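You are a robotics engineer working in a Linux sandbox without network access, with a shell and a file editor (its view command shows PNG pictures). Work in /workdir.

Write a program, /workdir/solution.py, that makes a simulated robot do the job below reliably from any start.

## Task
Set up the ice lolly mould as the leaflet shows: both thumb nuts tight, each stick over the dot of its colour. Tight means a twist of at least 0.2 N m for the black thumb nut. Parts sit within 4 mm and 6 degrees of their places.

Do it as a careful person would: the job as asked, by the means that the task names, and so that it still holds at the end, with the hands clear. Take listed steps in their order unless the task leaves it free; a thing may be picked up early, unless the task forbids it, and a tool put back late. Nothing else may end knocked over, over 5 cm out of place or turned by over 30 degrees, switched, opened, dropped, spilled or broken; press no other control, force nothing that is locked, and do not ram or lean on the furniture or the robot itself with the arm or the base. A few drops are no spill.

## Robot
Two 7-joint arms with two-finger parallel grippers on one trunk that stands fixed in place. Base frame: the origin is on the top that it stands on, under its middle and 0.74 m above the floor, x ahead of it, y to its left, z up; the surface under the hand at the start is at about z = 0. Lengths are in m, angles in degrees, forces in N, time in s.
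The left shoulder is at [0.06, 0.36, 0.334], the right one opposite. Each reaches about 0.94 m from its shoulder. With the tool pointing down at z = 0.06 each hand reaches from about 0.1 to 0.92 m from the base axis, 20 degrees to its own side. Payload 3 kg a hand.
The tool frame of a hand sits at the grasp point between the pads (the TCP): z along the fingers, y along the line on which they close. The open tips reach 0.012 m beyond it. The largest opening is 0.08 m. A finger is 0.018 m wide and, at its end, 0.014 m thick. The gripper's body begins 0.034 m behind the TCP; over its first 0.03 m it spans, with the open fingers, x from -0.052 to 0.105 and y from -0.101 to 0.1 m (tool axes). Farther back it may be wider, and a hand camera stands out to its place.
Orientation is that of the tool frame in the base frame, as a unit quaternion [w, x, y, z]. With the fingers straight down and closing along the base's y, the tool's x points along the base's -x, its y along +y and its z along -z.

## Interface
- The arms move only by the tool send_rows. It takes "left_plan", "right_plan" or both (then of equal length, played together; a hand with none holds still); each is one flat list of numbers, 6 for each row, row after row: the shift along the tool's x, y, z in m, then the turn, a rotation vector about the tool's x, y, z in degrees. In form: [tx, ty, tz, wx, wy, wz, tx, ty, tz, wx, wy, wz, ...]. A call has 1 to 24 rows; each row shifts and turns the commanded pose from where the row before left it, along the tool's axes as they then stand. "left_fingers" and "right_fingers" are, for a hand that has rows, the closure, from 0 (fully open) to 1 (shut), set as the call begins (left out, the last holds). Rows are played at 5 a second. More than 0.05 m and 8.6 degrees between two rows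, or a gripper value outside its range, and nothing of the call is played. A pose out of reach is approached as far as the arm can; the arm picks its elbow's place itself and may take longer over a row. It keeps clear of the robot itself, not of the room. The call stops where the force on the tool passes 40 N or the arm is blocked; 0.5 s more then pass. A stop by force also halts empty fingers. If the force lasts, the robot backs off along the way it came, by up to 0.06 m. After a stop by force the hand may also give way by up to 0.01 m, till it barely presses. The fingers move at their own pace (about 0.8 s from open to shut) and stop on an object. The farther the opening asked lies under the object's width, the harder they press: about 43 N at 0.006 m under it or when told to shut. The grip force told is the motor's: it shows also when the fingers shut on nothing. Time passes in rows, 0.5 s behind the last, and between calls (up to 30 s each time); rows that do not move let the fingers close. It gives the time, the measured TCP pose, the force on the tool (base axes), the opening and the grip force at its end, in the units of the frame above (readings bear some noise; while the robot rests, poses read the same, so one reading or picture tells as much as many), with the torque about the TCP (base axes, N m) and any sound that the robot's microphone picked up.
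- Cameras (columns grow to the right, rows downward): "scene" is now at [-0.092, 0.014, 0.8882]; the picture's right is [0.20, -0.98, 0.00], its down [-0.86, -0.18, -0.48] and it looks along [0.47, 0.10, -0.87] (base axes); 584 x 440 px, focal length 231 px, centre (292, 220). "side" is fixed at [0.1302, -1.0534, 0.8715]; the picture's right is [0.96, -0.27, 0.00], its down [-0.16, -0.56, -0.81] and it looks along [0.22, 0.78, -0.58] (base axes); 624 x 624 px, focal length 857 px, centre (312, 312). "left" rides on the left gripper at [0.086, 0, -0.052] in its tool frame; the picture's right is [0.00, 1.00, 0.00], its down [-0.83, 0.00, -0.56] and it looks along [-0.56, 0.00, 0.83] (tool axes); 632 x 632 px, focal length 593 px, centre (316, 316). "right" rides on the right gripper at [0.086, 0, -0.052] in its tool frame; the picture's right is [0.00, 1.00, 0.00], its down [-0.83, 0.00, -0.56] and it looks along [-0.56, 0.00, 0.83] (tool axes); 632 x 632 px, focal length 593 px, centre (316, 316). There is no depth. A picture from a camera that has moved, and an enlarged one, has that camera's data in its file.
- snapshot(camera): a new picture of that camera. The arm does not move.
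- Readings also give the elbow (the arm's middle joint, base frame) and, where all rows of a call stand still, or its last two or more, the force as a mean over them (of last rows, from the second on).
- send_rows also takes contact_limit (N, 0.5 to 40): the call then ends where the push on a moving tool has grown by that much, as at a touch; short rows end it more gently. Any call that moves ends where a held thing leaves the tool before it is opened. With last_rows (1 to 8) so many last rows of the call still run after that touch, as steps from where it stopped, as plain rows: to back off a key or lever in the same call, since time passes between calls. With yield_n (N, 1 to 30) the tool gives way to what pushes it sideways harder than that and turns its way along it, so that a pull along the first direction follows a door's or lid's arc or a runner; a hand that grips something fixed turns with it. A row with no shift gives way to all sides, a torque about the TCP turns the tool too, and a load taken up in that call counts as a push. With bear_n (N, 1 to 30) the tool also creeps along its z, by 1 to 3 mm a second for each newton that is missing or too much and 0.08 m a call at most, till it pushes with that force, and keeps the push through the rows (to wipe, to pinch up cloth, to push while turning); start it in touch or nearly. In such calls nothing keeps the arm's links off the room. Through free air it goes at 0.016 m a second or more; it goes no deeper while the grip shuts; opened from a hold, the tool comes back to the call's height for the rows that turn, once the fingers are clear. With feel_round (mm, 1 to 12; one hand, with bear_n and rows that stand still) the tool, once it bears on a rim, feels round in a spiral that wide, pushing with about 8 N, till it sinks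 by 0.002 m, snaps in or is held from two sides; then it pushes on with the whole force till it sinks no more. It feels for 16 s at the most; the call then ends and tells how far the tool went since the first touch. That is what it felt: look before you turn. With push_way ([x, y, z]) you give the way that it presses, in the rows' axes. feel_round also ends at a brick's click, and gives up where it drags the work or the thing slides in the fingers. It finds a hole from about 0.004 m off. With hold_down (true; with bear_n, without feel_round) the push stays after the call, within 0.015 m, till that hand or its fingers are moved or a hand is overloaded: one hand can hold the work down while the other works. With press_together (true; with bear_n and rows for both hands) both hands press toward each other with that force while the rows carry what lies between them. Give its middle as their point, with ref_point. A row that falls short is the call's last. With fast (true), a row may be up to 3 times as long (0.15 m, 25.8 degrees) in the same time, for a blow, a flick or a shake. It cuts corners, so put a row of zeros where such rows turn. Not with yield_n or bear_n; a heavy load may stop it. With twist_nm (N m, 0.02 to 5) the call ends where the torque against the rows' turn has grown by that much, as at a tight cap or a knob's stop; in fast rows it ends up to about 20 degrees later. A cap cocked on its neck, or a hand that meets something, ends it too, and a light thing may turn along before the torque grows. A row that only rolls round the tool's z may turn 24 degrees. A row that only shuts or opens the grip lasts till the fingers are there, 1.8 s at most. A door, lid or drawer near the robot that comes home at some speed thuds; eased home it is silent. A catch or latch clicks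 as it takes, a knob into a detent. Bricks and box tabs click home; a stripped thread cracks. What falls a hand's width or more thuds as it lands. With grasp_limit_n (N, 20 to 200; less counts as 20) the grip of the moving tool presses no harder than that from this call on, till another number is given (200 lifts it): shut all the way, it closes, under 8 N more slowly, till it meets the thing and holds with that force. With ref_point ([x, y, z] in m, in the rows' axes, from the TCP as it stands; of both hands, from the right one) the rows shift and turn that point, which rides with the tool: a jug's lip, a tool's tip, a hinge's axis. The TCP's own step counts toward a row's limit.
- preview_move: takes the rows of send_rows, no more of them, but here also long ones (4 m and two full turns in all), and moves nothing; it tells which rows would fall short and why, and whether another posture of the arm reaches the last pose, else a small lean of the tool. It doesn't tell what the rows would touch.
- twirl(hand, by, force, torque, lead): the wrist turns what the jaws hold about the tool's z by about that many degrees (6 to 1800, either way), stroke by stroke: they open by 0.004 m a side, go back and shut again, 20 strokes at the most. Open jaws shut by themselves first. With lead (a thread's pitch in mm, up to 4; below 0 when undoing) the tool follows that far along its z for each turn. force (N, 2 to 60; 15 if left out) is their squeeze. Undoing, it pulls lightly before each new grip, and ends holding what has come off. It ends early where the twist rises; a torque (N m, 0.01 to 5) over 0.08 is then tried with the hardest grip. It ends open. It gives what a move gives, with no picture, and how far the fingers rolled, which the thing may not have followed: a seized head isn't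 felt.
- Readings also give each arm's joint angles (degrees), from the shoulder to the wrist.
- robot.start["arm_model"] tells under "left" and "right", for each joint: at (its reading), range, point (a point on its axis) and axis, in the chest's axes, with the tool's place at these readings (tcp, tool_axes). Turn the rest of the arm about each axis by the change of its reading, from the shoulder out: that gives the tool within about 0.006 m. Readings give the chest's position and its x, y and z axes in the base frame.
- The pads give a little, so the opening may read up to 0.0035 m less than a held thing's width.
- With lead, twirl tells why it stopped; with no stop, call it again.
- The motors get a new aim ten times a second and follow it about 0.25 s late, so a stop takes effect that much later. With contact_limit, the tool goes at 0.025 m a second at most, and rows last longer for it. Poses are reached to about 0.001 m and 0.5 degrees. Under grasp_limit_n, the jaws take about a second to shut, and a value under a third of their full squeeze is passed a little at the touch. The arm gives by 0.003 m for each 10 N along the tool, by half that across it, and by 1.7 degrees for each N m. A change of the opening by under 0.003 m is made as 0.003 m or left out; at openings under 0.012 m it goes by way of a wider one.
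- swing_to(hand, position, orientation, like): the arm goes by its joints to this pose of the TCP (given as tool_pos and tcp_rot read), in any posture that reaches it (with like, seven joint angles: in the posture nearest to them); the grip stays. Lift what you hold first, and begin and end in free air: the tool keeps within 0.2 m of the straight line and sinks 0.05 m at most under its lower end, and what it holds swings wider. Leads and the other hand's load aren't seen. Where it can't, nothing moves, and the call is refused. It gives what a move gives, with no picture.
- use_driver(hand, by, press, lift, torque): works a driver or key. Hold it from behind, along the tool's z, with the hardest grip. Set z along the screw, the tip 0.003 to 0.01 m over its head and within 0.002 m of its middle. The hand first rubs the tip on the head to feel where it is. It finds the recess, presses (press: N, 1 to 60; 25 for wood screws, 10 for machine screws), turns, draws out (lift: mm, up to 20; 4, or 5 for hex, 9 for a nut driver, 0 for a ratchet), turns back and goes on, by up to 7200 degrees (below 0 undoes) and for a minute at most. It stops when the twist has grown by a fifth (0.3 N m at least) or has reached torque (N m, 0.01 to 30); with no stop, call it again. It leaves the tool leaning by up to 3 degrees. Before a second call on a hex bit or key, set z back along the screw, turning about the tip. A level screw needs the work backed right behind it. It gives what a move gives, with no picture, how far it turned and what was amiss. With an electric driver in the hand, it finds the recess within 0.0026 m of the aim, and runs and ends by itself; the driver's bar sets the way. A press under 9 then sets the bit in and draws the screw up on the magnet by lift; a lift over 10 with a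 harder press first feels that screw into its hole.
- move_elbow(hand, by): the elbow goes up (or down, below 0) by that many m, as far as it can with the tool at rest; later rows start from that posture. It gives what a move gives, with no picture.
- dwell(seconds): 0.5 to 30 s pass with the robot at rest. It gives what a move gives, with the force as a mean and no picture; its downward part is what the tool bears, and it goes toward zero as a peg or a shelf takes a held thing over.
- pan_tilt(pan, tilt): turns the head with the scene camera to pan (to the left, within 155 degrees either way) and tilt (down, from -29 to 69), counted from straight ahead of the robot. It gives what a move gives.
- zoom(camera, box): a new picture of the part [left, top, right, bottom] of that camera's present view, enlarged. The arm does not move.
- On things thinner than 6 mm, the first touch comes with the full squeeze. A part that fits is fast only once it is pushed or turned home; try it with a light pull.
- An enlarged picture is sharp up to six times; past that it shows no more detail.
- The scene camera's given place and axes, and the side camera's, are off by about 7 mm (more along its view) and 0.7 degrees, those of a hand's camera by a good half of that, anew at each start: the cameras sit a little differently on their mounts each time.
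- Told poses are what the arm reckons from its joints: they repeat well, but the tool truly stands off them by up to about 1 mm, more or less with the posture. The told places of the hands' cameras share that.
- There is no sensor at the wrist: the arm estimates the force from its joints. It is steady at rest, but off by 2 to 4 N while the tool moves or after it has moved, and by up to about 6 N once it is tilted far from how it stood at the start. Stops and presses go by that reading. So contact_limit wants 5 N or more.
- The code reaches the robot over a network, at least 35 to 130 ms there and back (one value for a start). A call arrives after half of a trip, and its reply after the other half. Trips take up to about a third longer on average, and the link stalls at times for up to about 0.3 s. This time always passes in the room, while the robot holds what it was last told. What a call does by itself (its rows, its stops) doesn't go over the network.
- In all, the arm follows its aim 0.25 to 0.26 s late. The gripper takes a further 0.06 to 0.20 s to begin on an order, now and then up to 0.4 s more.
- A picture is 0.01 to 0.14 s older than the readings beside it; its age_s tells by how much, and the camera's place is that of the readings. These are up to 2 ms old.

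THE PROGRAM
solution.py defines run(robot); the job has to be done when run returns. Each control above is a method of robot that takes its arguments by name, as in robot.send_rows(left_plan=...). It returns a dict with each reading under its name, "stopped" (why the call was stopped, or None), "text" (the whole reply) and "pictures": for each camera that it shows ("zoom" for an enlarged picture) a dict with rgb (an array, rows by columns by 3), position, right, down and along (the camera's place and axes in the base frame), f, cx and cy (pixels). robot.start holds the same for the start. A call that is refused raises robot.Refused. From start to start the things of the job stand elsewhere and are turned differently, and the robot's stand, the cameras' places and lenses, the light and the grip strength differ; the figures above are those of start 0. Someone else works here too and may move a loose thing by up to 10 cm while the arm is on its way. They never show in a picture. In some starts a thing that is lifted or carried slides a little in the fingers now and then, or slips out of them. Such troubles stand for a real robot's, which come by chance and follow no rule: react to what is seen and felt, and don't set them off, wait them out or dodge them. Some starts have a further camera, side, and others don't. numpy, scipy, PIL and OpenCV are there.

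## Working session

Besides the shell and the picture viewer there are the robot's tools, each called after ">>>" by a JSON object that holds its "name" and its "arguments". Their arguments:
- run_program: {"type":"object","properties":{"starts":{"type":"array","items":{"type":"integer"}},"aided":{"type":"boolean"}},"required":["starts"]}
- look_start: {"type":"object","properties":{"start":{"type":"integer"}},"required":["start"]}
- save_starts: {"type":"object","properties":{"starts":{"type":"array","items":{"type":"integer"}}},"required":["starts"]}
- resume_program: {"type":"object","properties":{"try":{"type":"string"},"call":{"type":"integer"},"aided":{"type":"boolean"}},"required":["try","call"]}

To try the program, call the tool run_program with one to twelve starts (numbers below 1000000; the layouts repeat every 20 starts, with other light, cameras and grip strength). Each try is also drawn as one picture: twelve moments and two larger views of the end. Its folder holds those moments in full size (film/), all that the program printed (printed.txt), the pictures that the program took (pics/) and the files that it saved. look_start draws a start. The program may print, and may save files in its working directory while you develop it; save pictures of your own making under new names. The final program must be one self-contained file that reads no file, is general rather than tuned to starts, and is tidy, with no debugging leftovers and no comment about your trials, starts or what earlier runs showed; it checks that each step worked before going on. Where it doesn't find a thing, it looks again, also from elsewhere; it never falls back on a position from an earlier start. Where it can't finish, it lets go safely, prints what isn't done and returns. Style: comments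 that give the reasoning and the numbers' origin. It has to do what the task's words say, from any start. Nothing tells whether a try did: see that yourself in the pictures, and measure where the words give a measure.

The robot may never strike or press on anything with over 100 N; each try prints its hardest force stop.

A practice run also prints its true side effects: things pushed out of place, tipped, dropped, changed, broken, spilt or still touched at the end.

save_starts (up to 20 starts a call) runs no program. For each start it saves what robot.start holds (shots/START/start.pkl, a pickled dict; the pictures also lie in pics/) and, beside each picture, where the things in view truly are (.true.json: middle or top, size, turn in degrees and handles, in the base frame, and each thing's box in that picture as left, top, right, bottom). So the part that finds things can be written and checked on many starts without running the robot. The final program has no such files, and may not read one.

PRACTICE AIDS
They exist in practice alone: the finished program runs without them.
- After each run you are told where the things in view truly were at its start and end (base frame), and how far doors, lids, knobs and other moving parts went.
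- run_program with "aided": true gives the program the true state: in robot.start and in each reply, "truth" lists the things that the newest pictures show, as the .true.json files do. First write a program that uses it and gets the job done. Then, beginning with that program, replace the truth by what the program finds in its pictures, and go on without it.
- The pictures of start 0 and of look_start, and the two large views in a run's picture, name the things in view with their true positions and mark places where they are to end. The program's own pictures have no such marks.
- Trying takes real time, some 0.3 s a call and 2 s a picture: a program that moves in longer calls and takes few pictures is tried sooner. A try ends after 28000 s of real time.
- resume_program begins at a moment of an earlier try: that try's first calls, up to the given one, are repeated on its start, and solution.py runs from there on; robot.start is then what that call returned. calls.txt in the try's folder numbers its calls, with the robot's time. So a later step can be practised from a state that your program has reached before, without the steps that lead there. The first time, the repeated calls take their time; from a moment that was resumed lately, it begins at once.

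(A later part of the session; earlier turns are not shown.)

```bash
cd /workdir && cat src/p3*.py src/p4*.py
```

```text
# ---------------------------------------------------------------- the arms

BENCH = ((-0.08, -0.9), (0.76, 0.9))    # the most that the table can span, from the arms' feet on
DOWN = pose(pitch=180)                  # the tool with its fingers straight down
# The hand camera as drawn: 0.0864 m out, 0.052 m back, leaning in by 34.2 degrees.
LEAN = 34.22
MOUNT = pose(0.0864, 0, -0.052, pitch=-LEAN) @ pose(yaw=90)
# Shoulder to elbow to wrist to TCP with all joints at zero, from arm_model's points.
UPPER_ARM, FOREARM = np.array([0.0825, 0, 0.316]), np.array([-0.0825, 0, 0.384])
WRIST = np.array([-0.088, 0, 0.207])
OPEN = 0.08


class Trouble(Exception):
    """A step did not work out; it may be tried again after a new look."""


class Slip(Trouble):
    """A part has left the fingers."""

    def __init__(self, thing):
        super().__init__(f"the {thing.shape.name} slipped out of the fingers")
        self.thing = thing


class Refusal(Trouble):
    """The robot would not begin a move."""


def finger_solids(gap):
    """The fingers as the hand camera sees them, in the tool's frame."""
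    return [np.array([(x, side * (gap / 2 + y), z) for x in (-0.0105, 0.0105)
                      for y, z in ((0, 0.013), (0.016, 0.013), (0, -0.034), (0.034, -0.034))])
            for side in (-1, 1)]


@functools.cache
def hand_boxes(gap):
    """Low and high corners of boxes around the hand, in the tool's frame."""
    g = gap / 2
    return np.array([
        ((-0.009, g, -0.010), (0.009, g + 0.015, 0.012)),           # finger tips
        ((-0.009, -g - 0.015, -0.010), (0.009, -g, 0.012)),
        ((-0.011, g, -0.034), (0.011, g + 0.026, -0.010)),          # finger roots
        ((-0.011, -g - 0.026, -0.034), (0.011, -g, -0.010)),
        ((-0.023, -0.102, -0.070), (0.023, 0.102, -0.034)),         # palm
        ((-0.032, -0.102, -0.100), (0.032, 0.102, -0.070)),
        ((-0.052, -0.025, -0.125), (0.118, 0.025, -0.042)),         # camera and its clamp
        ((-0.047, -0.095, -0.160), (0.047, 0.095, -0.100))])        # last link


def balls(a, b, radius):
    """Balls (x, y, z, radius) that fill a rod from a to b."""
    span = np.subtract(b, a)
    count = int(norm(span) / 0.03) + 2
    rod = np.full((count, 4), radius)
    rod[:, :3] = a + np.arange(count)[:, None] / (count - 1) * span
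    return rod


# The head's mast leans back from a bracket on a round foot between the arms.
MAST = np.vstack([balls((0, 0, 0.11), (-0.16, 0, 0.85), 0.025),
                  balls((-0.08, 0, 0.08), (0.04, 0, 0.08), 0.036),
                  balls((0, 0, 0.01), (0, 0, 0.04), 0.055)])


class Arm:
    def __init__(self, robot, readings, side):
        self.robot, self.readings, self.side = robot, readings, side
        model = robot.start["arm_model"][side]
        self.shoulder = np.add(robot.start["chest position"], model["point"][0])
        self.column = balls(self.shoulder * (1, 1, 0), self.shoulder, 0.069)
        self.low, self.high = np.array(model["range"], float).T
        self.out = 1 if side == "left" else -1
        # The left arm is the right one's mirror image: its rolling joints count backwards.
        self.signs = np.where(np.arange(7) % 2, 1, -self.out)
        self.mount = MOUNT
        self.barred = []            # poses that the robot would not or could not reach
        self.aim = self.tool        # the commanded pose, from which rows count
        self.held = self.grip = None
        self.grasp = None           # the tool in the held part's frame, as last measured
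        # Out to its own side and high, where it hides nothing, and with the bulge of
        # its shoulder turned away from where the other arm may have to reach.
        self.rest = np.array([30.0, -15, -95, 116, -15, 75, 0])

    def read(self, name):
        return np.array(self.readings[f"{self.side}_{name}"], float)

    @property
    def tool(self):
        return rigid(Rotation.from_quat(np.roll(self.read("tcp_rot"), -1)).as_matrix(),
                     self.read("tool_pos"))

    @property
    def joints(self):
        return self.read("joint angles")

    @property
    def gap(self):
        return float(self.read("finger_gap"))

    def forward(self, joints):
        """The tool's pose at these joint angles, and balls that fill the moving links."""
        q = joints * self.signs
        R = turn(2, q[0]) @ turn(1, q[1]) @ turn(2, q[2])
        elbow = self.shoulder + R @ UPPER_ARM
        R = R @ turn(1, q[3])
        wrist, elbow_axis = elbow + R @ FOREARM, R[:, 1]
        R = R @ turn(2, q[4]) @ turn(1, q[5])
        tool = rigid(R @ turn(2, q[6]), wrist + R @ WRIST)
        return tool, np.vstack([balls(elbow - 0.05 * elbow_axis, elbow + 0.05 * elbow_axis, 0.065),
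                                balls(elbow, wrist, 0.07),
                                balls(wrist - 0.055 * R[:, 1], wrist + 0.055 * R[:, 1], 0.055),
                                balls(*apply(tool, [(0, 0, -0.17), (0, 0, -0.25)]), 0.05)])

    def postures(self, tool):
        """All joint angles that reach a pose, in closed form for each angle of joint 7."""
        q7 = np.arange(self.low[6], self.high[6], 1.5) * self.signs[6]
        R6 = tool[:3, :3] @ turn(2, -q7)
        span = tool[:3, 3] - R6 @ WRIST - self.shoulder
        with np.errstate(invalid="ignore"):
            # The span from shoulder to wrist sets the elbow by the law of cosines.
            bend = np.arccos(((span ** 2).sum(1) - UPPER_ARM @ UPPER_ARM - FOREARM @ FOREARM)
                             / (2 * norm(UPPER_ARM) * norm(FOREARM)))
            q4 = np.degrees(bend + np.arctan2(*UPPER_ARM[::2]) - np.arctan2(*FOREARM[::2]))
            # Joints 5 and 6 turn that span as the hand sees it into the forearm's.
            u = turn(1, -q4) @ UPPER_ARM + FOREARM
            v = np.einsum("nji,nj->ni", R6, span)
            first = np.arcsin(-v[:, 1] / u[:, 0])
            found = []
            for q5 in (first, np.pi - first):
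                q6 = np.arctan2(u[:, 0] * np.cos(q5), u[:, 2]) - np.arctan2(v[:, 0], v[:, 2])
                q5, q6 = np.degrees([q5, q6])
                R = R6 @ turn(1, -q6) @ turn(2, -q5) @ turn(1, -q4)
                q1, q2, q3 = np.degrees([np.arctan2(R[:, 1, 2], R[:, 0, 2]), np.arccos(R[:, 2, 2]),
                                         np.arctan2(R[:, 2, 1], -R[:, 2, 0])])
                found += [np.stack([q1, q2, q3, q4, q5, q6, q7], 1),
                          np.stack([q1 + 180, -q2, q3 + 180, q4, q5, q6, q7], 1)]
            q = np.vstack(found) * self.signs
            q[:, :6] = (q[:, :6] + 180) % 360 - 180
        return q[np.isfinite(q).all(1)]

    def strain(self, q):
        """How awkward postures are: near a joint's end, stretched, or twisted."""
        room = np.minimum(q - self.low, self.high - q)
        room[..., 3] = np.minimum(room[..., 3], q[..., 3] - 30)     # straight at 27 degrees
        room[..., 5] = np.minimum(room[..., 5], q[..., 5] + 5)      # wrist singular at 0
        cost = (((16 - room).clip(0) / 8) ** 2).sum(-1)
        cost += (q[..., 2] / 70) ** 2 + (q[..., 4] / 110) ** 2 + ((100 - q[..., 3]).clip(0) / 40) ** 2
        return np.where(room.min(-1) > 5, cost, np.inf)

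    def body(self, joints):
        """Balls that fill the whole arm in a posture."""
        q = joints * self.signs
        R = turn(2, q[0]) @ turn(1, q[1])
        tool, links = self.forward(joints)
        return np.vstack([self.column, links,
                          balls(self.shoulder - 0.08 * R[:, 1], self.shoulder + 0.08 * R[:, 1], 0.07),
                          balls(self.shoulder, self.shoulder + R @ turn(2, q[2]) @ UPPER_ARM, 0.07),
                          balls(*apply(tool, [(0, 0, -0.07), (0, 0, -0.1)]), 0.11)])

    def call(self, control, **arguments):
        """Send a control and keep its readings.  Notices a part that has gone."""
        try:
            reply = getattr(self.robot, control)(**arguments)
        except self.robot.Refused as refusal:
            raise Refusal(f"{control} was refused: {refusal}") from None
        self.readings.update(reply)
        if self.held and (self.gap < 0.3 * self.grip.width or "left the tool" in (reply["stopped"] or "")):
            thing, self.held, self.aim = self.held, None, self.tool
            thing.pose = self.tool @ inv(self.grasp)
            raise Slip(thing)
        return reply

    def rows(self, start, end, count):
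        """Equal rows along the straight line between two poses."""
        step = rotvec(inv(start) @ end) / count
        shift = (end[:3, 3] - start[:3, 3]) / count
        R, spin = start[:3, :3], Rotation.from_rotvec(step, degrees=True).as_matrix()
        rows = []
        for _ in range(count):
            rows += [*map(float, shift @ R), *map(float, step)]
            R = R @ spin
        return rows

    def can_go(self, *poses):
        """Whether the robot itself finds these straight moves in reach."""
        path = [self.aim, *poses]
        rows = sum((self.rows(a, b, 4) for a, b in zip(path, poses)), [])
        return "fall short" not in self.robot.preview_move(**{f"{self.side}_plan": rows})["text"]

    def line(self, goal, speed=0.15, touch=None, pace=7):
        """Go straight to a pose, turning by pace a row at the most.
        With touch (N), stop at a contact and return False."""
        distance, angle = apart(self.aim, goal)
        left = int(max(1, np.ceil(distance / (0.2 * speed)), np.ceil(angle / pace)))   # 0.2 s a row
        limit = {"contact_limit": touch} if touch else {}
        while left:
            start, count = self.aim, min(left, 24)
            rows = self.rows(start, goal, left)[:6 * count]
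            reply = self.call("send_rows", **{f"{self.side}_plan": rows}, **limit)
            for row in np.reshape(rows, (-1, 6)):
                self.aim = self.aim @ nudge(row)
            left -= count
            if touch and reply["stopped"] and "as much as was asked" in reply["stopped"]:
                # The commanded pose stays on the line, as far along as the tool got.
                way = goal[:3, 3] - start[:3, 3]
                done = np.clip((self.tool - start)[:3, 3] @ way / (way @ way + 1e-12), 0, 1)
                self.aim = blend(start, goal, done)
                return False
            self.check(reply, goal)
        return True

    def swing(self, joints, halvings=3):
        """Go by the joints to a posture; in two halves, where one swing won't do."""
        start, goal = self.joints, self.forward(joints)[0]
        path = np.array([self.forward(q)[0][:3, 3] for q in np.linspace(start, joints, 9)])
        # swing_to's own bounds are 0.2 m off the line and 0.05 m down.
        if not halvings or (norm(path - np.linspace(path[0], path[-1], 9), axis=1).max() < 0.16
                            and path[:, 2].min() > path[[0, -1], 2].min() - 0.04):
            try:
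                reply = self.call("swing_to", hand=self.side, position=goal[:3, 3].tolist(), like=joints.tolist(),
                                  orientation=np.roll(Rotation.from_matrix(goal[:3, :3]).as_quat(), 1).tolist())
                self.aim = goal
                self.check(reply, goal)
                return
            except Refusal:
                if not halvings:
                    raise
        self.swing((start + joints) / 2, halvings - 1)
        self.swing(joints, halvings - 1)

    def check(self, reply, goal):
        """Make sure that the tool has followed its aim; if not, that goal is not tried again."""
        if reply["stopped"] or not near(self.tool, self.aim, 0.008, 3):
            self.aim = self.tool
            self.barred.append(goal)
            raise Trouble(f"the {self.side} arm fell short: {reply['stopped']}")

    def fingers(self, gap, force=200):
        """Drive the fingers to an opening; 200 N stands for no limit."""
        self.call("send_rows", grasp_limit_n=force,
                  **{f"{self.side}_plan": [0.0] * 6,
                     f"{self.side}_fingers": float(np.clip(1 - gap / OPEN, 0, 1))})

    def look(self):
        # A picture is older than its readings, so let the arm come to rest first.
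        self.call("send_rows", **{f"{self.side}_plan": [0.0] * 6})
        return View(self.robot.snapshot(camera=self.side)["pictures"][self.side], self)


# ---------------------------------------------------------------- planning moves

CORNERS = grid((0, 1), (0, 1), (0, 1))


def outside(boxes, points):
    """Each point's distance from the nearest of the boxes."""
    p, boxes = np.ascontiguousarray(points.T), boxes[..., None]
    beyond = np.maximum(np.maximum(boxes[:, 0] - p, p - boxes[:, 1]), 0)
    return np.sqrt((beyond ** 2).sum(1).min(0))


def box_room(boxes, where, clutter):
    """The least distance of boxes from the clutter, up to 0.03 m, and their corners."""
    corners = apply(where, np.where(CORNERS[:, None], boxes[:, 0], boxes[:, 1]).reshape(-1, 3))
    low, high = corners.min(0) - 0.03, corners.max(0) + 0.03
    close = clutter[slice(*np.searchsorted(clutter[:, 1], (low[1], high[1])))]
    close = close[(close[:, 2] > low[2]) & (close[:, 0] > low[0]) & (close[:, 0] < high[0])]
    return outside(boxes, (close - where[:3, 3]) @ where[:3, :3]).min(initial=0.03), corners


def load_room(shape, where, clutter):
    return box_room(shape.box[None], where, clutter)[0]


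class Bench:
    """What stands where, and how the arms get about without touching it."""

    def __init__(self, robot):
        self.robot = robot
        readings = dict(robot.start)
        self.arms = [Arm(robot, readings, side) for side in ("left", "right")]
        self.things = []
        self.wall = 0.6         # how far ahead the arms may go; cautious until it is measured
        # What of the robot stands still while one arm works.  The controller wants
        # about 0.01 m between its own links.
        self.still = {arm: np.vstack([MAST, self.other(arm).body(self.other(arm).rest)])
                      + (0, 0, 0, 0.01) for arm in self.arms}

    def other(self, arm):
        return self.arms[arm is self.arms[0]]

    def all(self, *shapes):
        return [thing for thing in self.things if thing.shape in shapes]

    def held(self):
        return [arm.held for arm in self.arms if arm.held]

    def clutter(self, but=()):
        """Points on everything that the hand must not touch, in the order of their y."""
        but = [*but, *self.held()]
        points = np.vstack([np.zeros((0, 3))] + [apply(thing.pose, thing.shape.skin)
                                                 for thing in self.things if thing not in but])
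        return np.asfortranarray(points[np.argsort(points[:, 1])])

    def floor(self, points):
        """The height of the table, or of the board on it, under each point."""
        height = np.zeros(np.shape(points)[:-1])
        for board in self.all(TRAY, HOLDER):
            over = np.abs(apply(inv(board.pose), points)) < board.shape.box[1]
            height = np.where(over[..., 0] & over[..., 1], BOARD_Z, height)
        return height

    def hand_room(self, tool, gap, clutter):
        """The hand's least distance from things, table and wall, counted up to 0.03 m."""
        room, corners = box_room(hand_boxes(gap), tool, clutter)
        return min(room, (corners[:, 2] - self.floor(corners)).min(), self.wall - corners[:, 0].max())

    def own_room(self, arm, tool, gap):
        """The hand's least distance from the rest of the robot."""
        spots = np.vstack([self.still[arm], arm.column + (0, 0, 0, 0.01)])
        return (outside(hand_boxes(gap), apply(inv(tool), spots[:, :3])) - spots[:, 3]).min()

    def link_room(self, arm, joints, clutter):
        """The least distance of the arm's links from all of these."""
        links = arm.forward(joints)[1]
        low, high = links[:, :3].min(0) - 0.11, links[:, :3].max(0) + 0.11
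        close = clutter[(clutter[:, 2] > low[2]) & (clutter[:, 0] < high[0])]
        spots = np.vstack([self.still[arm], np.c_[close, np.zeros(len(close))]])
        gaps = cdist(links[:, :3], spots[:, :3]) - links[:, 3:] - spots[:, 3]
        return min(gaps.min(), (links[:, 2] - links[:, 3]).min(),
                   self.wall - (links[:, 0] + links[:, 3]).max())

    def reach(self, arm, poses, gap, clutter):
        """The cost of going straight through these poses, and the posture to begin in."""
        if (any(self.hand_room(tool, gap, clutter) < 0.0004 for tool in poses[::-1])
                or any(near(tool, barred, 0.01, 5) for barred in arm.barred for tool in poses)):
            return np.inf, None
        own = min(self.own_room(arm, tool, gap) for tool in poses)
        if own < 0 or not np.isfinite(arm.strain(arm.postures(poses[-1]))).any():
            return np.inf, None
        q = arm.postures(poses[0])
        cost = arm.strain(q)
        chain, cost = [q[cost < 10]], cost[cost < 10]
        for tool in poses[1:]:      # the arm takes the nearest posture; a jump means there is none
            q = arm.postures(tool)
            if not len(q) or not np.isfinite(cost).any():
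                return np.inf, None
            q = q[cdist(chain[-1], q).argmin(1)]
            jump = np.abs(q - chain[-1]).max(1)
            cost = np.maximum(cost, arm.strain(q) + ((jump - 25).clip(0) / 10) ** 2)
            chain.append(q)
        best = np.inf, None
        cost = cost + (max(0, 0.04 - own) / 0.02) ** 2
        for i in np.argsort(cost)[::2]:
            if cost[i] > min(best[0] - 0.1, 10):
                break
            links = min(self.link_room(arm, q[i], clutter) for q in (chain[0], chain[-1]))
            total = cost[i] + (max(0, 0.04 - links) / 0.02) ** 2
            if links > 0.005 and total < best[0]:
                best = total, chain[0][i]
        return best

    def room_at(self, arm, joints, clutter):
        """The least distance of arm, hand and load from anything, in one posture."""
        tool = arm.forward(joints)[0]
        return min(self.hand_room(tool, arm.gap, clutter), self.own_room(arm, tool, arm.gap),
                   self.link_room(arm, joints, clutter),
                   load_room(arm.held.shape, tool @ inv(arm.grasp), clutter) if arm.held else 1)

    def route(self, arm, goal, refused):
        """Postures to swing through, so that the way to the goal is clear."""
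        clutter, start = self.clutter(), arm.joints

        def clear(a, b, margin):
            if any(np.abs(np.r_[a, b] - swing).max() < 12 for swing in refused):
                return False
            count = max(12, int(np.abs(b - a)[:6].max() / 4))
            return all(self.room_at(arm, a + k / count * (b - a), clutter) >= margin
                       for k in sorted(range(1, count), key=lambda k: k % 4))

        # Leaning the shoulder back lifts the hand and bending the elbow draws it in.
        # The arm's turn, its stretch and the hand's roll may each be done early or late.
        vias = []
        for (lift, bend), (turned, stretched), rolled, twist in itertools.product(
                ((0, 0), (15, 0), (20, 20), (15, -15), (30, 0), (0, -25), (40, 25), (30, -20)),
                ((0.5, 0.5), (0.5, 0.2), (0.5, 0.8), (0.25, 0.25), (0.75, 0.75), (0, 0), (1, 1)),
                (0.5, 1, 0), (1, 0)):
            via = start + np.array([turned, stretched] * 3 + [rolled]) * (goal - start)
            via = via * (1, 1, twist, 1, twist, 1, 1) + (0, -lift, 0, bend, 0, lift - bend, 0)
            if np.isfinite(arm.strain(via)):
                vias.append(via)
        most = min(0.028, *(self.room_at(arm, q, clutter) for q in (start, goal)))
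        for margin in (most - 0.003, min(most - 0.003, 0.008)):
            if clear(start, goal, margin):
                return [goal]
            firsts, lasts = [], []
            for via in vias:
                first, last = clear(start, via, margin), clear(via, goal, margin)
                if first and last:
                    return [via, goal]
                firsts, lasts = firsts + [via] * first, lasts + [via] * last
            for first, last in itertools.product(firsts[::4], lasts[::4]):
                if clear(first, last, margin):
                    return [first, last, goal]
        return None

    def stand_off(self, arm, joints):
        """A posture like this one, 0.045 m or more from the mast and the other arm.
        Closer than that, swing_to may find no way, while straight moves still do."""
        tool, clutter = arm.forward(joints)[0], self.clutter()
        best, most = joints, self.own_room(arm, tool, arm.gap)
        for yaw in range(0, 360, 30) if most < 0.045 else ():
            aside = pose(*turn(2, yaw) @ (0.06, 0, 0.02)) @ tool
            q = min(arm.postures(aside), key=lambda q: norm(q - joints), default=joints)
            room = self.own_room(arm, aside, arm.gap)
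            if (room > most and np.abs(q - joints).max() < 25 and arm.strain(q) < 10
                    and self.room_at(arm, q, clutter) > 0.008):
                best, most = q, room
        return best

    def travel(self, arm, joints):
        """Swing to a posture, after the other arm has made room."""
        idle = self.other(arm)
        if np.abs(idle.joints - idle.rest)[:4].max() > 15 and joints is not arm.rest:
            self.travel(idle, idle.rest)
        here, refused = arm.joints, []
        start, goal = self.stand_off(arm, here), self.stand_off(arm, joints)
        if start is not here:
            arm.line(arm.forward(start)[0])
        while len(refused) < 5 and (route := self.route(arm, goal, refused)):
            try:
                for posture in route:
                    arm.swing(posture)
                if goal is not joints:
                    arm.line(arm.forward(joints)[0])
                return
            except Refusal:
                refused.append(np.r_[arm.joints, posture])
        arm.barred.append(arm.forward(joints)[0])
        raise Refusal(f"the {arm.side} arm has no clear way")

    def look_from(self, arm, tools):
        """A picture from the best of some tool poses, each given with a cost; or None."""
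        clutter = self.clutter()
        options = [(extra, *self.reach(arm, [tool], OPEN, clutter)) for extra, tool in tools]
        for _, cost, joints in sorted(options, key=lambda entry: entry[0] + entry[1])[:2]:
            if np.isfinite(cost) and self.room_at(arm, joints, clutter) > 0.005:
                with contextlib.suppress(Refusal):
                    self.travel(arm, joints)
                    return arm.look()
        return None

    def draw_back(self, arm):
        """Straight up and away from the wall, which a swing's arc could meet."""
        x, y, z = arm.aim[:3, 3]
        arm.line(pose(min(0, self.wall - 0.22 - x), 0, max(0, 0.36 - z)) @ arm.aim, speed=0.2)


def facing(point, yaw, pitch, distance):
    """The tool pose whose camera looks at a point from that far."""
    R = (pose(yaw=yaw) @ DOWN @ pose(pitch=pitch))[:3, :3]
    return rigid(R, point - R @ apply(MOUNT, (0, 0, distance)))
```

```bash
cd /workdir && cat src/p5*.py
```

```text
# ---------------------------------------------------------------- finding things

# How far a fit may move a thing from its guess: x, y, z, then the turns about them.
ON_ITS_FOOT = (0.01, 0.01, 0.001, 0.1, 0.1, 8)
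UNCALIBRATED = (0.015, 0.015, 0.01, 0.5, 0.5, 8)
ANYHOW = (0.01, 0.01, 0.01, 10, 10, 10)
YAWS = {CUP: range(0, 180, 10), CUP_SIDE: range(0, 360, 6), BAR: range(0, 180, 2), NUT: range(0, 360, 30)}
SURE = 0.7      # the share of its edges that must be seen to believe in a thing


def best_fit(shape, views, rest, slack, blockers=()):
    """The one pose of a big thing that any of the views shows best, or None."""
    found = []
    for view in views:
        for guess in scan(view, shape, rest, range(0, 180, 2), 1, blockers):
            where, score = fit(shape, guess, [view], slack, 5, blockers)
            shown = view.shows(view.project(apply(where, shape.skin))).mean()
            if score > SURE and shown > 0.6:
                found.append((score * shown, where))
    return max(found, key=lambda entry: entry[0])[1] if found else None


def find_back_edge(views):
    """How far ahead the table ends, where its beige gives way to the wall's grey; or None."""
    xs, ys = np.arange(0.62, 0.85, 0.004), np.arange(-0.9, 0.9, 0.01)
    merit = np.zeros(len(xs))
    for view in views:
        points = grid(xs, ys, [0]).reshape(len(xs), -1, 3)
        before, beyond = (view.project(points + (step, 0, 0)) for step in (-0.012, 0.012))
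        seen = view.shows(before) & view.shows(beyond) & ~view.covered(points, view.fingers, 8)
        step = (pick(view.key("blue"), beyond) - pick(view.key("blue"), before))[..., 0]
        merit += (np.tanh(step / STEP["blue"]) * seen).sum(1)
    return xs[np.convolve(merit, np.ones(5), "same").argmax()] if merit.max() > 15 else None     # 0.15 m of it


def find_leaflet(scene, views):
    """The leaflet: roughly as the one big patch of print, then by its white border."""
    def on_sheet(up, across):
        return np.stack([0.193 * up, across, 0.265 * up.clip(0)], 1)

    # Print has edges both ways, a table's edge only one.
    busy = np.minimum(*(cv2.blur(np.tanh(np.abs(slope) / 4), (5, 5))
                        for slope in np.gradient(scene.key("dark"))))
    up, across = grid(np.linspace(-0.15, 1.15, 14), np.linspace(-0.25, 0.25, 26)).T
    weight = np.where((np.abs(up - 0.5) < 0.5) & (np.abs(across) < 0.205), 1, -1)
    places = grid(np.arange(0.35, 0.7, 0.01), np.arange(-0.6, 0.6, 0.01), [0])
    merit = pick(busy, scene.project(places[:, None] + on_sheet(up, across)))[..., 0] @ weight

    # Pairs of points 0.008 m to either side of the lower half of its border.
    border, ways = along(np.array([(0, 0.21), (0, -0.21), (0.33, -0.21), (0.33, 0.21)]), 0.015)
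    pairs = [(border + step * ways[:, ::-1] * (-1, 1))[border[:, 0] < 0.16] for step in (0.008, -0.008)]
    pairs = np.array([on_sheet(side[:, 0] / 0.33, side[:, 1]) for side in pairs])
    shifts = np.arange(-0.07, 0.071, 0.007)
    poses = [pose(*places[merit.argmax()] + (x, y, 0), yaw)
             for x, y, yaw in grid(shifts, shifts, range(-12, 13, 3))]
    points = np.array([apply(where, pairs) for where in poses])
    merit = np.zeros(len(poses))
    for view in views:
        uv = view.project(points)
        seen = (view.shows(uv) & ~view.covered(points, view.fingers, 3)).all(1)
        paper, table = (pick(view.key("blue"), uv[:, k])[..., 0] for k in (0, 1))
        merit += (np.tanh((paper - table) / STEP["blue"]) * seen).sum(1)
    return poses[merit.argmax()]


def brightness(view, where, points):
    """Grey values at points of a thing, in rising order (one NaN if none is seen)."""
    grey = np.sort(view.colours(apply(where, points)).mean(1))
    return grey if len(grey) else np.array([np.nan])


def looks_right(shape, where, view):
    """Whether the colours at a fitted pose are those of the part, not just the edges."""
    if view.aspect(shape, where) is CUP_SIDE:       # a mirror has no colour of its own
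        return True
    if shape is CUP:        # the inside mirrors itself and is black, but for some streaks
        inside = brightness(view, where, grid(np.linspace(-0.008, 0.008, 5),
                                              np.linspace(-0.018, 0.018, 9), [0]))
        around = brightness(view, where, along(ring(0.02, 0.031, 0.015, 0), 0.005)[0])
        return len(inside) > 25 and np.percentile(inside, 30) < 0.4 * np.percentile(around, 70)
    if shape is NUT:
        disc = ring(0.009, 0.009, 0.009, -0.005)
        face = brightness(view, where, disc)
        around = brightness(view, pose(*apply(where, shape.middle)), ring(0.026, 0.026, 0.026, 0))
        return (len(face) > 12 and np.percentile(face, 75) < 0.65 * np.percentile(around, 80)
                and view.share(apply(where, disc), "blue") < 0.5)       # as the holder's pockets are
    if shape is BAR:        # a much purer blue than the cup holder's
        rgb = view.colours(apply(where, grid(np.linspace(-0.13, 0.13, 27), (-0.01, 0.01), [-0.004])))
        return len(rgb) > 8 and np.median((rgb[:, 2] - rgb[:, 0]) / (rgb[:, 2] + 1)) > 0.4
    return view.share(apply(where, grid([0], [0], np.linspace(-0.04, -0.005, 8))), shape.key) > 0.6


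class Scout(Bench):
    """Finds the things on the bench."""

    def __init__(self, robot):
        super().__init__(robot)
        self.frame = self.dots = self.ends = None
        self.lost = []          # parts that are not where they were last seen
        self.searched = []      # shapes and places for which a close look found nothing
        self.lookouts = itertools.cycle([(0.35, 0), (0.32, 0.04), (0.28, -0.05)])

    def blockers(self, but=()):
        """The solids that may hide something or be taken for it."""
        but = [*but, *self.held()]
        return [solid for thing in self.things if thing not in but
                and thing.shape not in (TRAY, HOLDER) for solid in thing.solids()]

    def overhead(self):
        """Pictures straight down on the whole bench, each time from other places."""
        # From 0.62 m a picture spans 0.66 m, so every spot is in two of them.
        x, shift = next(self.lookouts)
        views = [self.look_from(arm, [(0, facing((x, y * arm.out + shift, 0), 0, LEAN, 0.62))])
                 for arm in self.arms for y in (0.62, 0.37, 0.12)]
        return [view for view in views if view]

    def view_of(self, arm, point, yaw, distance, pitches=(0, 15, -15)):
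        """A picture of a point from about this side, or None if the arm can't get there."""
        return self.look_from(arm, [(abs(off) / 50 + abs(pitch - pitches[0]) / 15,
                                     facing(point, yaw + off, pitch, distance))
                                    for off in (0, -25, 25) for pitch in pitches])

    def calibrate(self, arm, overhead, skew):
        """Find how this hand's camera sits, from pictures of the frame all around.

        An error of the mount turns with the hand while the frame stays put, which
        tells the two apart.  Returns the pictures.
        """
        frame = self.frame
        middle = apply(frame.pose, (0, 0, DECK_Z))
        sides = sorted((heading(frame.pose) + skew + k * 90 + 45 * arm.out + 180) % 360 - 180 - 45 * arm.out
                       for k in range(4))
        views = [self.view_of(arm, middle, yaw, 0.29) for yaw in sides]    # all of it in view
        views = [view for view in views if view]
        rough = [(np.c_[np.eye(2), -view.tool[:2, :2]], guess[:2, 3]) for view in views
                 for guess in scan(view, FRAME, pose(), [heading(frame.pose)], 1, around=(*middle[:2], 0.05))]
        score = 0
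        if len(rough) > 1:
            x = np.linalg.lstsq(*map(np.concatenate, zip(*rough)), rcond=None)[0]
            frame.pose[:2, 3], arm.mount = x[:2], pose(*x[2:]) @ arm.mount
            for _ in range(2):
                start = arm.mount

                def place(x):
                    arm.mount = start @ nudge(x[3:])
                    return frame.pose @ pose(x[0], x[1], 0, x[2])

                # The mounts are off by some 4 mm and 0.4 degrees, more along the view.
                frame.pose, score = settle(FRAME, views + overhead, place,
                                           (0.01, 0.01, 2, 0.004, 0.004, 0.008, 0.5, 0.5, 0.5), 20)
        log('calibrated', arm.side, (1000 * (inv(MOUNT) @ arm.mount)[:3, 3]).round(1), round(score, 2))  #DEV
        if score < 0.8:
            arm.mount = MOUNT
            raise Trouble(f"the {arm.side} camera could not be calibrated on the frame")
        return views

    def read_dots(self, views):
        """The dots' colours in the order of PLACES; they are on one long side only."""
        votes = {side: np.zeros((len(PLACES), len(COLOURS))) for side in (-1, 1)}
        for view, side in itertools.product(views, votes):
            if side * apply(inv(self.frame.pose), view.camera[:3, 3])[1] < DOT_Y + 0.025:
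                continue
            for i, x in enumerate(PLACES):
                dot, paper = (view.colours(apply(self.frame.pose, grid(x + np.array(steps), [side * DOT_Y], [DOT_Z])))
                              for steps in ((-0.003, 0, 0.003), (-0.017, -0.013, 0.013, 0.017)))
                if len(dot) and len(paper):     # the white around a dot takes the colour cast out
                    rgb = np.median(dot, 0) / (np.median(paper, 0) + 1)
                    votes[side][i] += [np.clip(KEYS[colour](*rgb) - 0.08, 0, 0.5) for colour in COLOURS]
        # Through the open side other things show, but no colour at all six places.
        votes = max(votes.values(), key=lambda v: v.max(1).min())
        self.dots = [COLOURS[k] for k in votes.argmax(1)]
        log('dots', self.dots, np.sort(votes)[:, -2:].T.round(2).tolist())  #DEV
        if not votes.max(1).all() or any(self.dots.count(c) != COUNTS[STICKS[c]] for c in COLOURS):
            raise Trouble("the dots on the frame could not be read")

    def table_ends(self, views):
        """How far the table goes to the right and left, by its colour."""
        ends = []
        for arm in self.arms[::-1]:
            own = [view for view in views if view.arm is arm]
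            xs = np.arange(0.08, 0.68, 0.01)
            rgb = np.vstack([view.colours(grid(xs, np.arange(-0.4, 0.4, 0.01), [0])) for view in own])
            warmth = (rgb[:, 0] - rgb[:, 2]) / (rgb.sum(1) + 1)
            table = np.median(rgb[warmth > np.median(warmth)], 0)   # all else is grey or blue
            for y in np.arange(0.4, BENCH[1][1], 0.01) * arm.out:   # the arms' feet are on it
                rgb = np.vstack([view.colours(grid(xs, [y], [0])) for view in own])
                alike = (norm(unit(rgb) - unit(table), axis=1) < 0.04) & (rgb.sum(1) > 0.5 * table.sum())
                if alike.sum() <= 0.1 * len(rgb):
                    break
            ends.append(y)
        return ends

    def loose(self, *shapes):
        return [thing for thing in self.all(*shapes or COUNTS) if thing.seat is None and thing not in self.held()]

    def seated(self, *shapes):
        return [thing for thing in self.all(*shapes or COUNTS) if thing.seat is not None]

    def lose(self, thing):
        """Strike a part off what is known; it will be searched for."""
        self.things.remove(thing)
        self.lost.append(thing)
        self.searched = []

    def spot(self, shape, views):
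        """The poses of the parts of one shape that stand upright in the views, surest first."""
        blockers = self.blockers(but=self.loose())
        found = []
        for view in views:
            for guess, slack in self.guesses(shape, view, blockers):
                where, score = fit(shape, guess, [view], slack, 8, floor=self.floor(guess[:3, 3]) - 0.002)
                if (score > SURE and looks_right(shape, where, view)
                        and self.ends[0] < where[1, 3] < self.ends[1]):
                    found.append((score, where))
        poses = []
        for _, where in sorted(found, key=lambda entry: -entry[0]):
            if all(apart(where, known)[0] > 0.022 for known in poses):
                poses.append(where)
        return poses

    def guesses(self, shape, view, blockers):
        """Rough poses of an upright part in a picture, each with the slack of its fit."""
        if shape in STICKS.values():
            for tray in self.all(TRAY):     # a stick leans in its slot by some degrees
                for x, y in TRAY_SLOTS:
                    yield tray.pose @ pose(x, y, 0.086), (0.005, 0.005, 0.0005, 3, 3, 3)
            return
        # On a board, a cup stands 16 mm deep in a pocket and the bar lies on 10 mm rests.
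        extra = {CUP: -0.016, BAR: 0.01, NUT: 0}[shape]
        usual = BOARD_Z + extra + shape.depth
        for guess in scan(view, shape, pose(z=usual), YAWS[shape], 1 if shape is BAR else 7, blockers):
            if not self.floor(guess[:3, 3]):
                eye = view.camera[:3, 3]
                guess[:3, 3] = eye + (guess[:3, 3] - eye) * (shape.depth - eye[2]) / (usual - eye[2])
            yield guess, ON_ITS_FOOT

    def clues(self, shape, views):
        """Points at which a missing part may be, the likeliest first."""
        # A match from above goes first, a doubtful one after the place where the part was lost.
        clues = [(0.75, thing.centre) for thing in self.lost[::-1] if thing.shape is shape]
        clues += [(0.55, apply(self.frame.pose, (x, y, 0))) for x, y in grid((0, -0.1, 0.1), (-0.04, 0.04))]
        for view in views:
            if shape in STICKS.values():        # any patch of its colour
                known = [thing.centre + 1.3 * (solid - thing.centre) for thing in self.all(shape)
                         for solid in thing.solids()] + self.all(LEAFLET)[0].solids()
                patches = view.mask(known) * (view.key(shape.key) > PURITY[shape.key] / 2 * (view.rgb.max(2) + 20))
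                _, _, stats, middles = cv2.connectedComponentsWithStats(patches.astype(np.uint8))
                clues += [(np.tanh(area / 150), view.ground(uv, 0.02))      # lying, it fills 700 pixels
                          for area, uv in zip(stats[1:, cv2.CC_STAT_AREA], middles[1:]) if area > 25]
                continue
            for rest in RESTS[shape]:
                aspect = CUP_SIDE if shape is CUP and tilt(rest) > 25 else shape
                for guess in scan(view, aspect, raised(rest, BOARD_Z / 2), YAWS[aspect], 3, self.blockers()):
                    where, score = fit(shape, guess, [view], ON_ITS_FOOT, 8)
                    if looks_right(shape, where, view):     # the other views must have it at that height, too
                        where, agreed = fit(shape, where, views, (0.005, 0.005, 0.003, 5, 5, 5), 5)
                        clues.append(((score + agreed) / 2 - 0.15 * (tilt(rest) > 170), apply(where, shape.middle)))
        return [point for _, point in sorted(clues, key=lambda clue: -clue[0])
                if self.ends[0] < point[1] < self.ends[1] and BENCH[0][0] < point[0] < self.wall + 0.05
                and norm(point[:2]) > 0.06 and all(norm((point - arm.shoulder)[:2]) > 0.08 for arm in self.arms)]

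    def close_views(self, point, distance):
        """Pictures of a point from three sides, or as many as the arms can take."""
        views = {}
        arms = sorted(self.arms, key=lambda arm: abs(norm(point - arm.shoulder) - 0.56))
        ahead = np.degrees(np.arctan2(*(point - arms[0].shoulder)[1::-1]))
        for arm, side in itertools.product(arms, (0, 100, -100, 180, 50, -50)):
            if len(views) < 3 and side not in views:
                view = self.view_of(arm, point, ahead + side, distance, (10, -5, 22))
                if view:
                    views[side] = view
        return list(views.values())

    def inspect(self, shape, point):
        """Look closely round a point for a part in any attitude, and note it if it is there."""
        # What was higher than a seat has fallen since.
        point = np.r_[point[:2], max(point[2], 0.02) if point[2] < 0.125 else 0.03]
        views = self.close_views(point, 0.42 if shape is BAR else 0.3)
        taken = [thing.centre for thing in self.all(shape)]
        best, most = None, 0.5
        for z in sorted((0.02, 0.055, 0.09, 0.125), key=lambda z: abs(z - point[2])) if len(views) > 1 else ():
            for guess in hunt(shape, views, np.r_[point[:2], z], taken) if most < 0.75 else ():
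                where, score = fit(shape, fit(shape, guess, views, ANYHOW, 8)[0], views, ANYHOW, 4)
                # It must rest on something.  That alone tells an upturned nut from an upright one.
                lowest = apply(where, shape.corners)[:, 2].min()
                score -= min(0.1, 20 * np.abs(lowest - np.array([0, BOARD_Z, DECK_Z, RIM_Z, BAR_Z])).min())
                if (score > most and any(looks_right(shape, where, view) for view in views)
                        and all(norm(apply(where, shape.middle) - centre) > 0.012 for centre in taken)):
                    best, most = where, score
        log('INSPECT', shape.name, (1000 * point).round(), len(views), best is not None and fmt(best), round(most, 2))  #DEV
        if best is None:
            self.searched.append((shape, point))
        else:
            self.things.append(Thing(shape, best))

    def still_there(self, thing, views):
        """Whether a part shows at its place in one of the views that have it, if any has."""
        views = [view for view in views if len(view.colours(apply(thing.pose, thing.shape.box))) == 2]
        fits = [fit(thing.shape, thing.pose, [view], ON_ITS_FOOT, 4) for view in views]
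        return not views or any(score > 0.5 and near(where, thing.pose, 0.005, 10)
                                and looks_right(thing.shape, where, view)
                                for view, (where, score) in zip(views, fits))

    def take_stock(self, views):
        """Check the loose parts against pictures from above, and search for those that are missing."""
        for thing in self.loose():
            if not self.still_there(thing, views):
                self.lose(thing)
        for shape, count in COUNTS.items():
            looks = 3 + count - len(self.all(shape))
            for point in self.clues(shape, views) if looks > 3 else ():
                if looks and len(self.all(shape)) < count and not any(
                        kind is shape and norm((point - place)[:2]) < 0.04 for kind, place in self.searched):
                    self.robot.tag = 'inspect'  #DEV
                    self.inspect(shape, point)
                    looks -= 1
        self.lost = [thing for thing in self.lost if len(self.all(thing.shape)) < COUNTS[thing.shape]]
        log('STOCK', *[t.shape.name + fmt(t.pose) for t in self.things if t.seat is None])  #DEV

    def find_boards(self, views):
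        """Locate the cup holder and the tray, which have the same outline."""
        blockers = self.blockers(but=self.loose())
        where = best_fit(HOLDER, views, pose(z=BOARD_Z), ON_ITS_FOOT, blockers)
        if where is not None:
            self.things.append(Thing(HOLDER, where))
            blockers.append(apply(where, prism(0.14, 0.155, 0, -BOARD_Z, 0)))
        where = best_fit(TRAY, views, pose(z=BOARD_Z), ON_ITS_FOOT, blockers)
        if where is not None:
            # Its slots are all toward one end: the end where the colours are.
            collars = np.array([(x, y, 0.046) for x, y in TRAY_SLOTS])
            self.things.append(Thing(TRAY, max(where, where @ pose(yaw=180), key=lambda T: sum(
                view.share(apply(T, collars), colour) for view in views for colour in COLOURS))))

    def move_frame(self, where):
        """Note a new pose of the frame; what is seated in it goes along."""
        shift = where @ inv(self.frame.pose)
        for thing in self.things:
            if thing is self.frame or thing.seat is not None:
                thing.pose = shift @ thing.pose

    def review(self):
        """Look the bench over again, since something is not as it was."""
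        views = self.overhead()
        old, found = self.frame.pose, []
        seated = self.blockers(but=[thing for thing in self.things if thing.seat is None])
        for guess in [old] + [g for view in views for g in scan(view, FRAME, pose(), range(0, 180, 2), 1)]:
            guess = min(guess, guess @ pose(yaw=180), key=lambda T: apart(T, old)[1])
            found.append(fit(FRAME, guess, views, ON_ITS_FOOT, 8,
                             [apply(guess @ inv(old), solid) for solid in seated]))
        where, score = max(found, key=lambda entry: entry[1])
        log('review frame', fmt(old), fmt(where), score)  #DEV
        if score > 0.5:
            self.move_frame(level(where, 0))
        boards = self.all(TRAY, HOLDER)
        self.find_boards(views)
        self.things = [thing for thing in self.things if thing not in boards or len(self.all(thing.shape)) < 2]
        self.take_stock(views)

    def survey(self, attempt):
        """Look the bench over, calibrate both hand cameras and read the dots."""
        if not attempt:
            pictures = self.robot.start["pictures"]
            edge = find_back_edge([View(pictures["scene"])] + [View(pictures[arm.side], arm) for arm in self.arms])
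            # Trunking on the wall stands out 0.03 m over the table, at the height of the hands.
            self.wall = edge - 0.05 if edge else self.wall
        for arm in self.arms:
            self.draw_back(arm)
        for arm in self.arms:
            self.travel(arm, arm.rest)
        scene = View(self.robot.snapshot(camera="scene")["pictures"]["scene"])
        views = self.overhead()
        self.things = [Thing(LEAFLET, find_leaflet(scene, views))]
        where = best_fit(FRAME, views, pose(), UNCALIBRATED, self.blockers())
        if where is None:
            raise Trouble("the mould's frame was not found")
        self.frame = Thing(FRAME, level(where, 0))
        self.things.append(self.frame)
        self.read_dots([view for arm in self.arms[::-1]
                        for view in self.calibrate(arm, [v for v in views if v.arm is arm], 15 * attempt)])
        self.ends = self.table_ends(views)
        self.find_boards(views)
        self.things += [Thing(shape, where) for shape, count in COUNTS.items()
                        for where in self.spot(shape, views)[:count]]
        self.take_stock(views)
```

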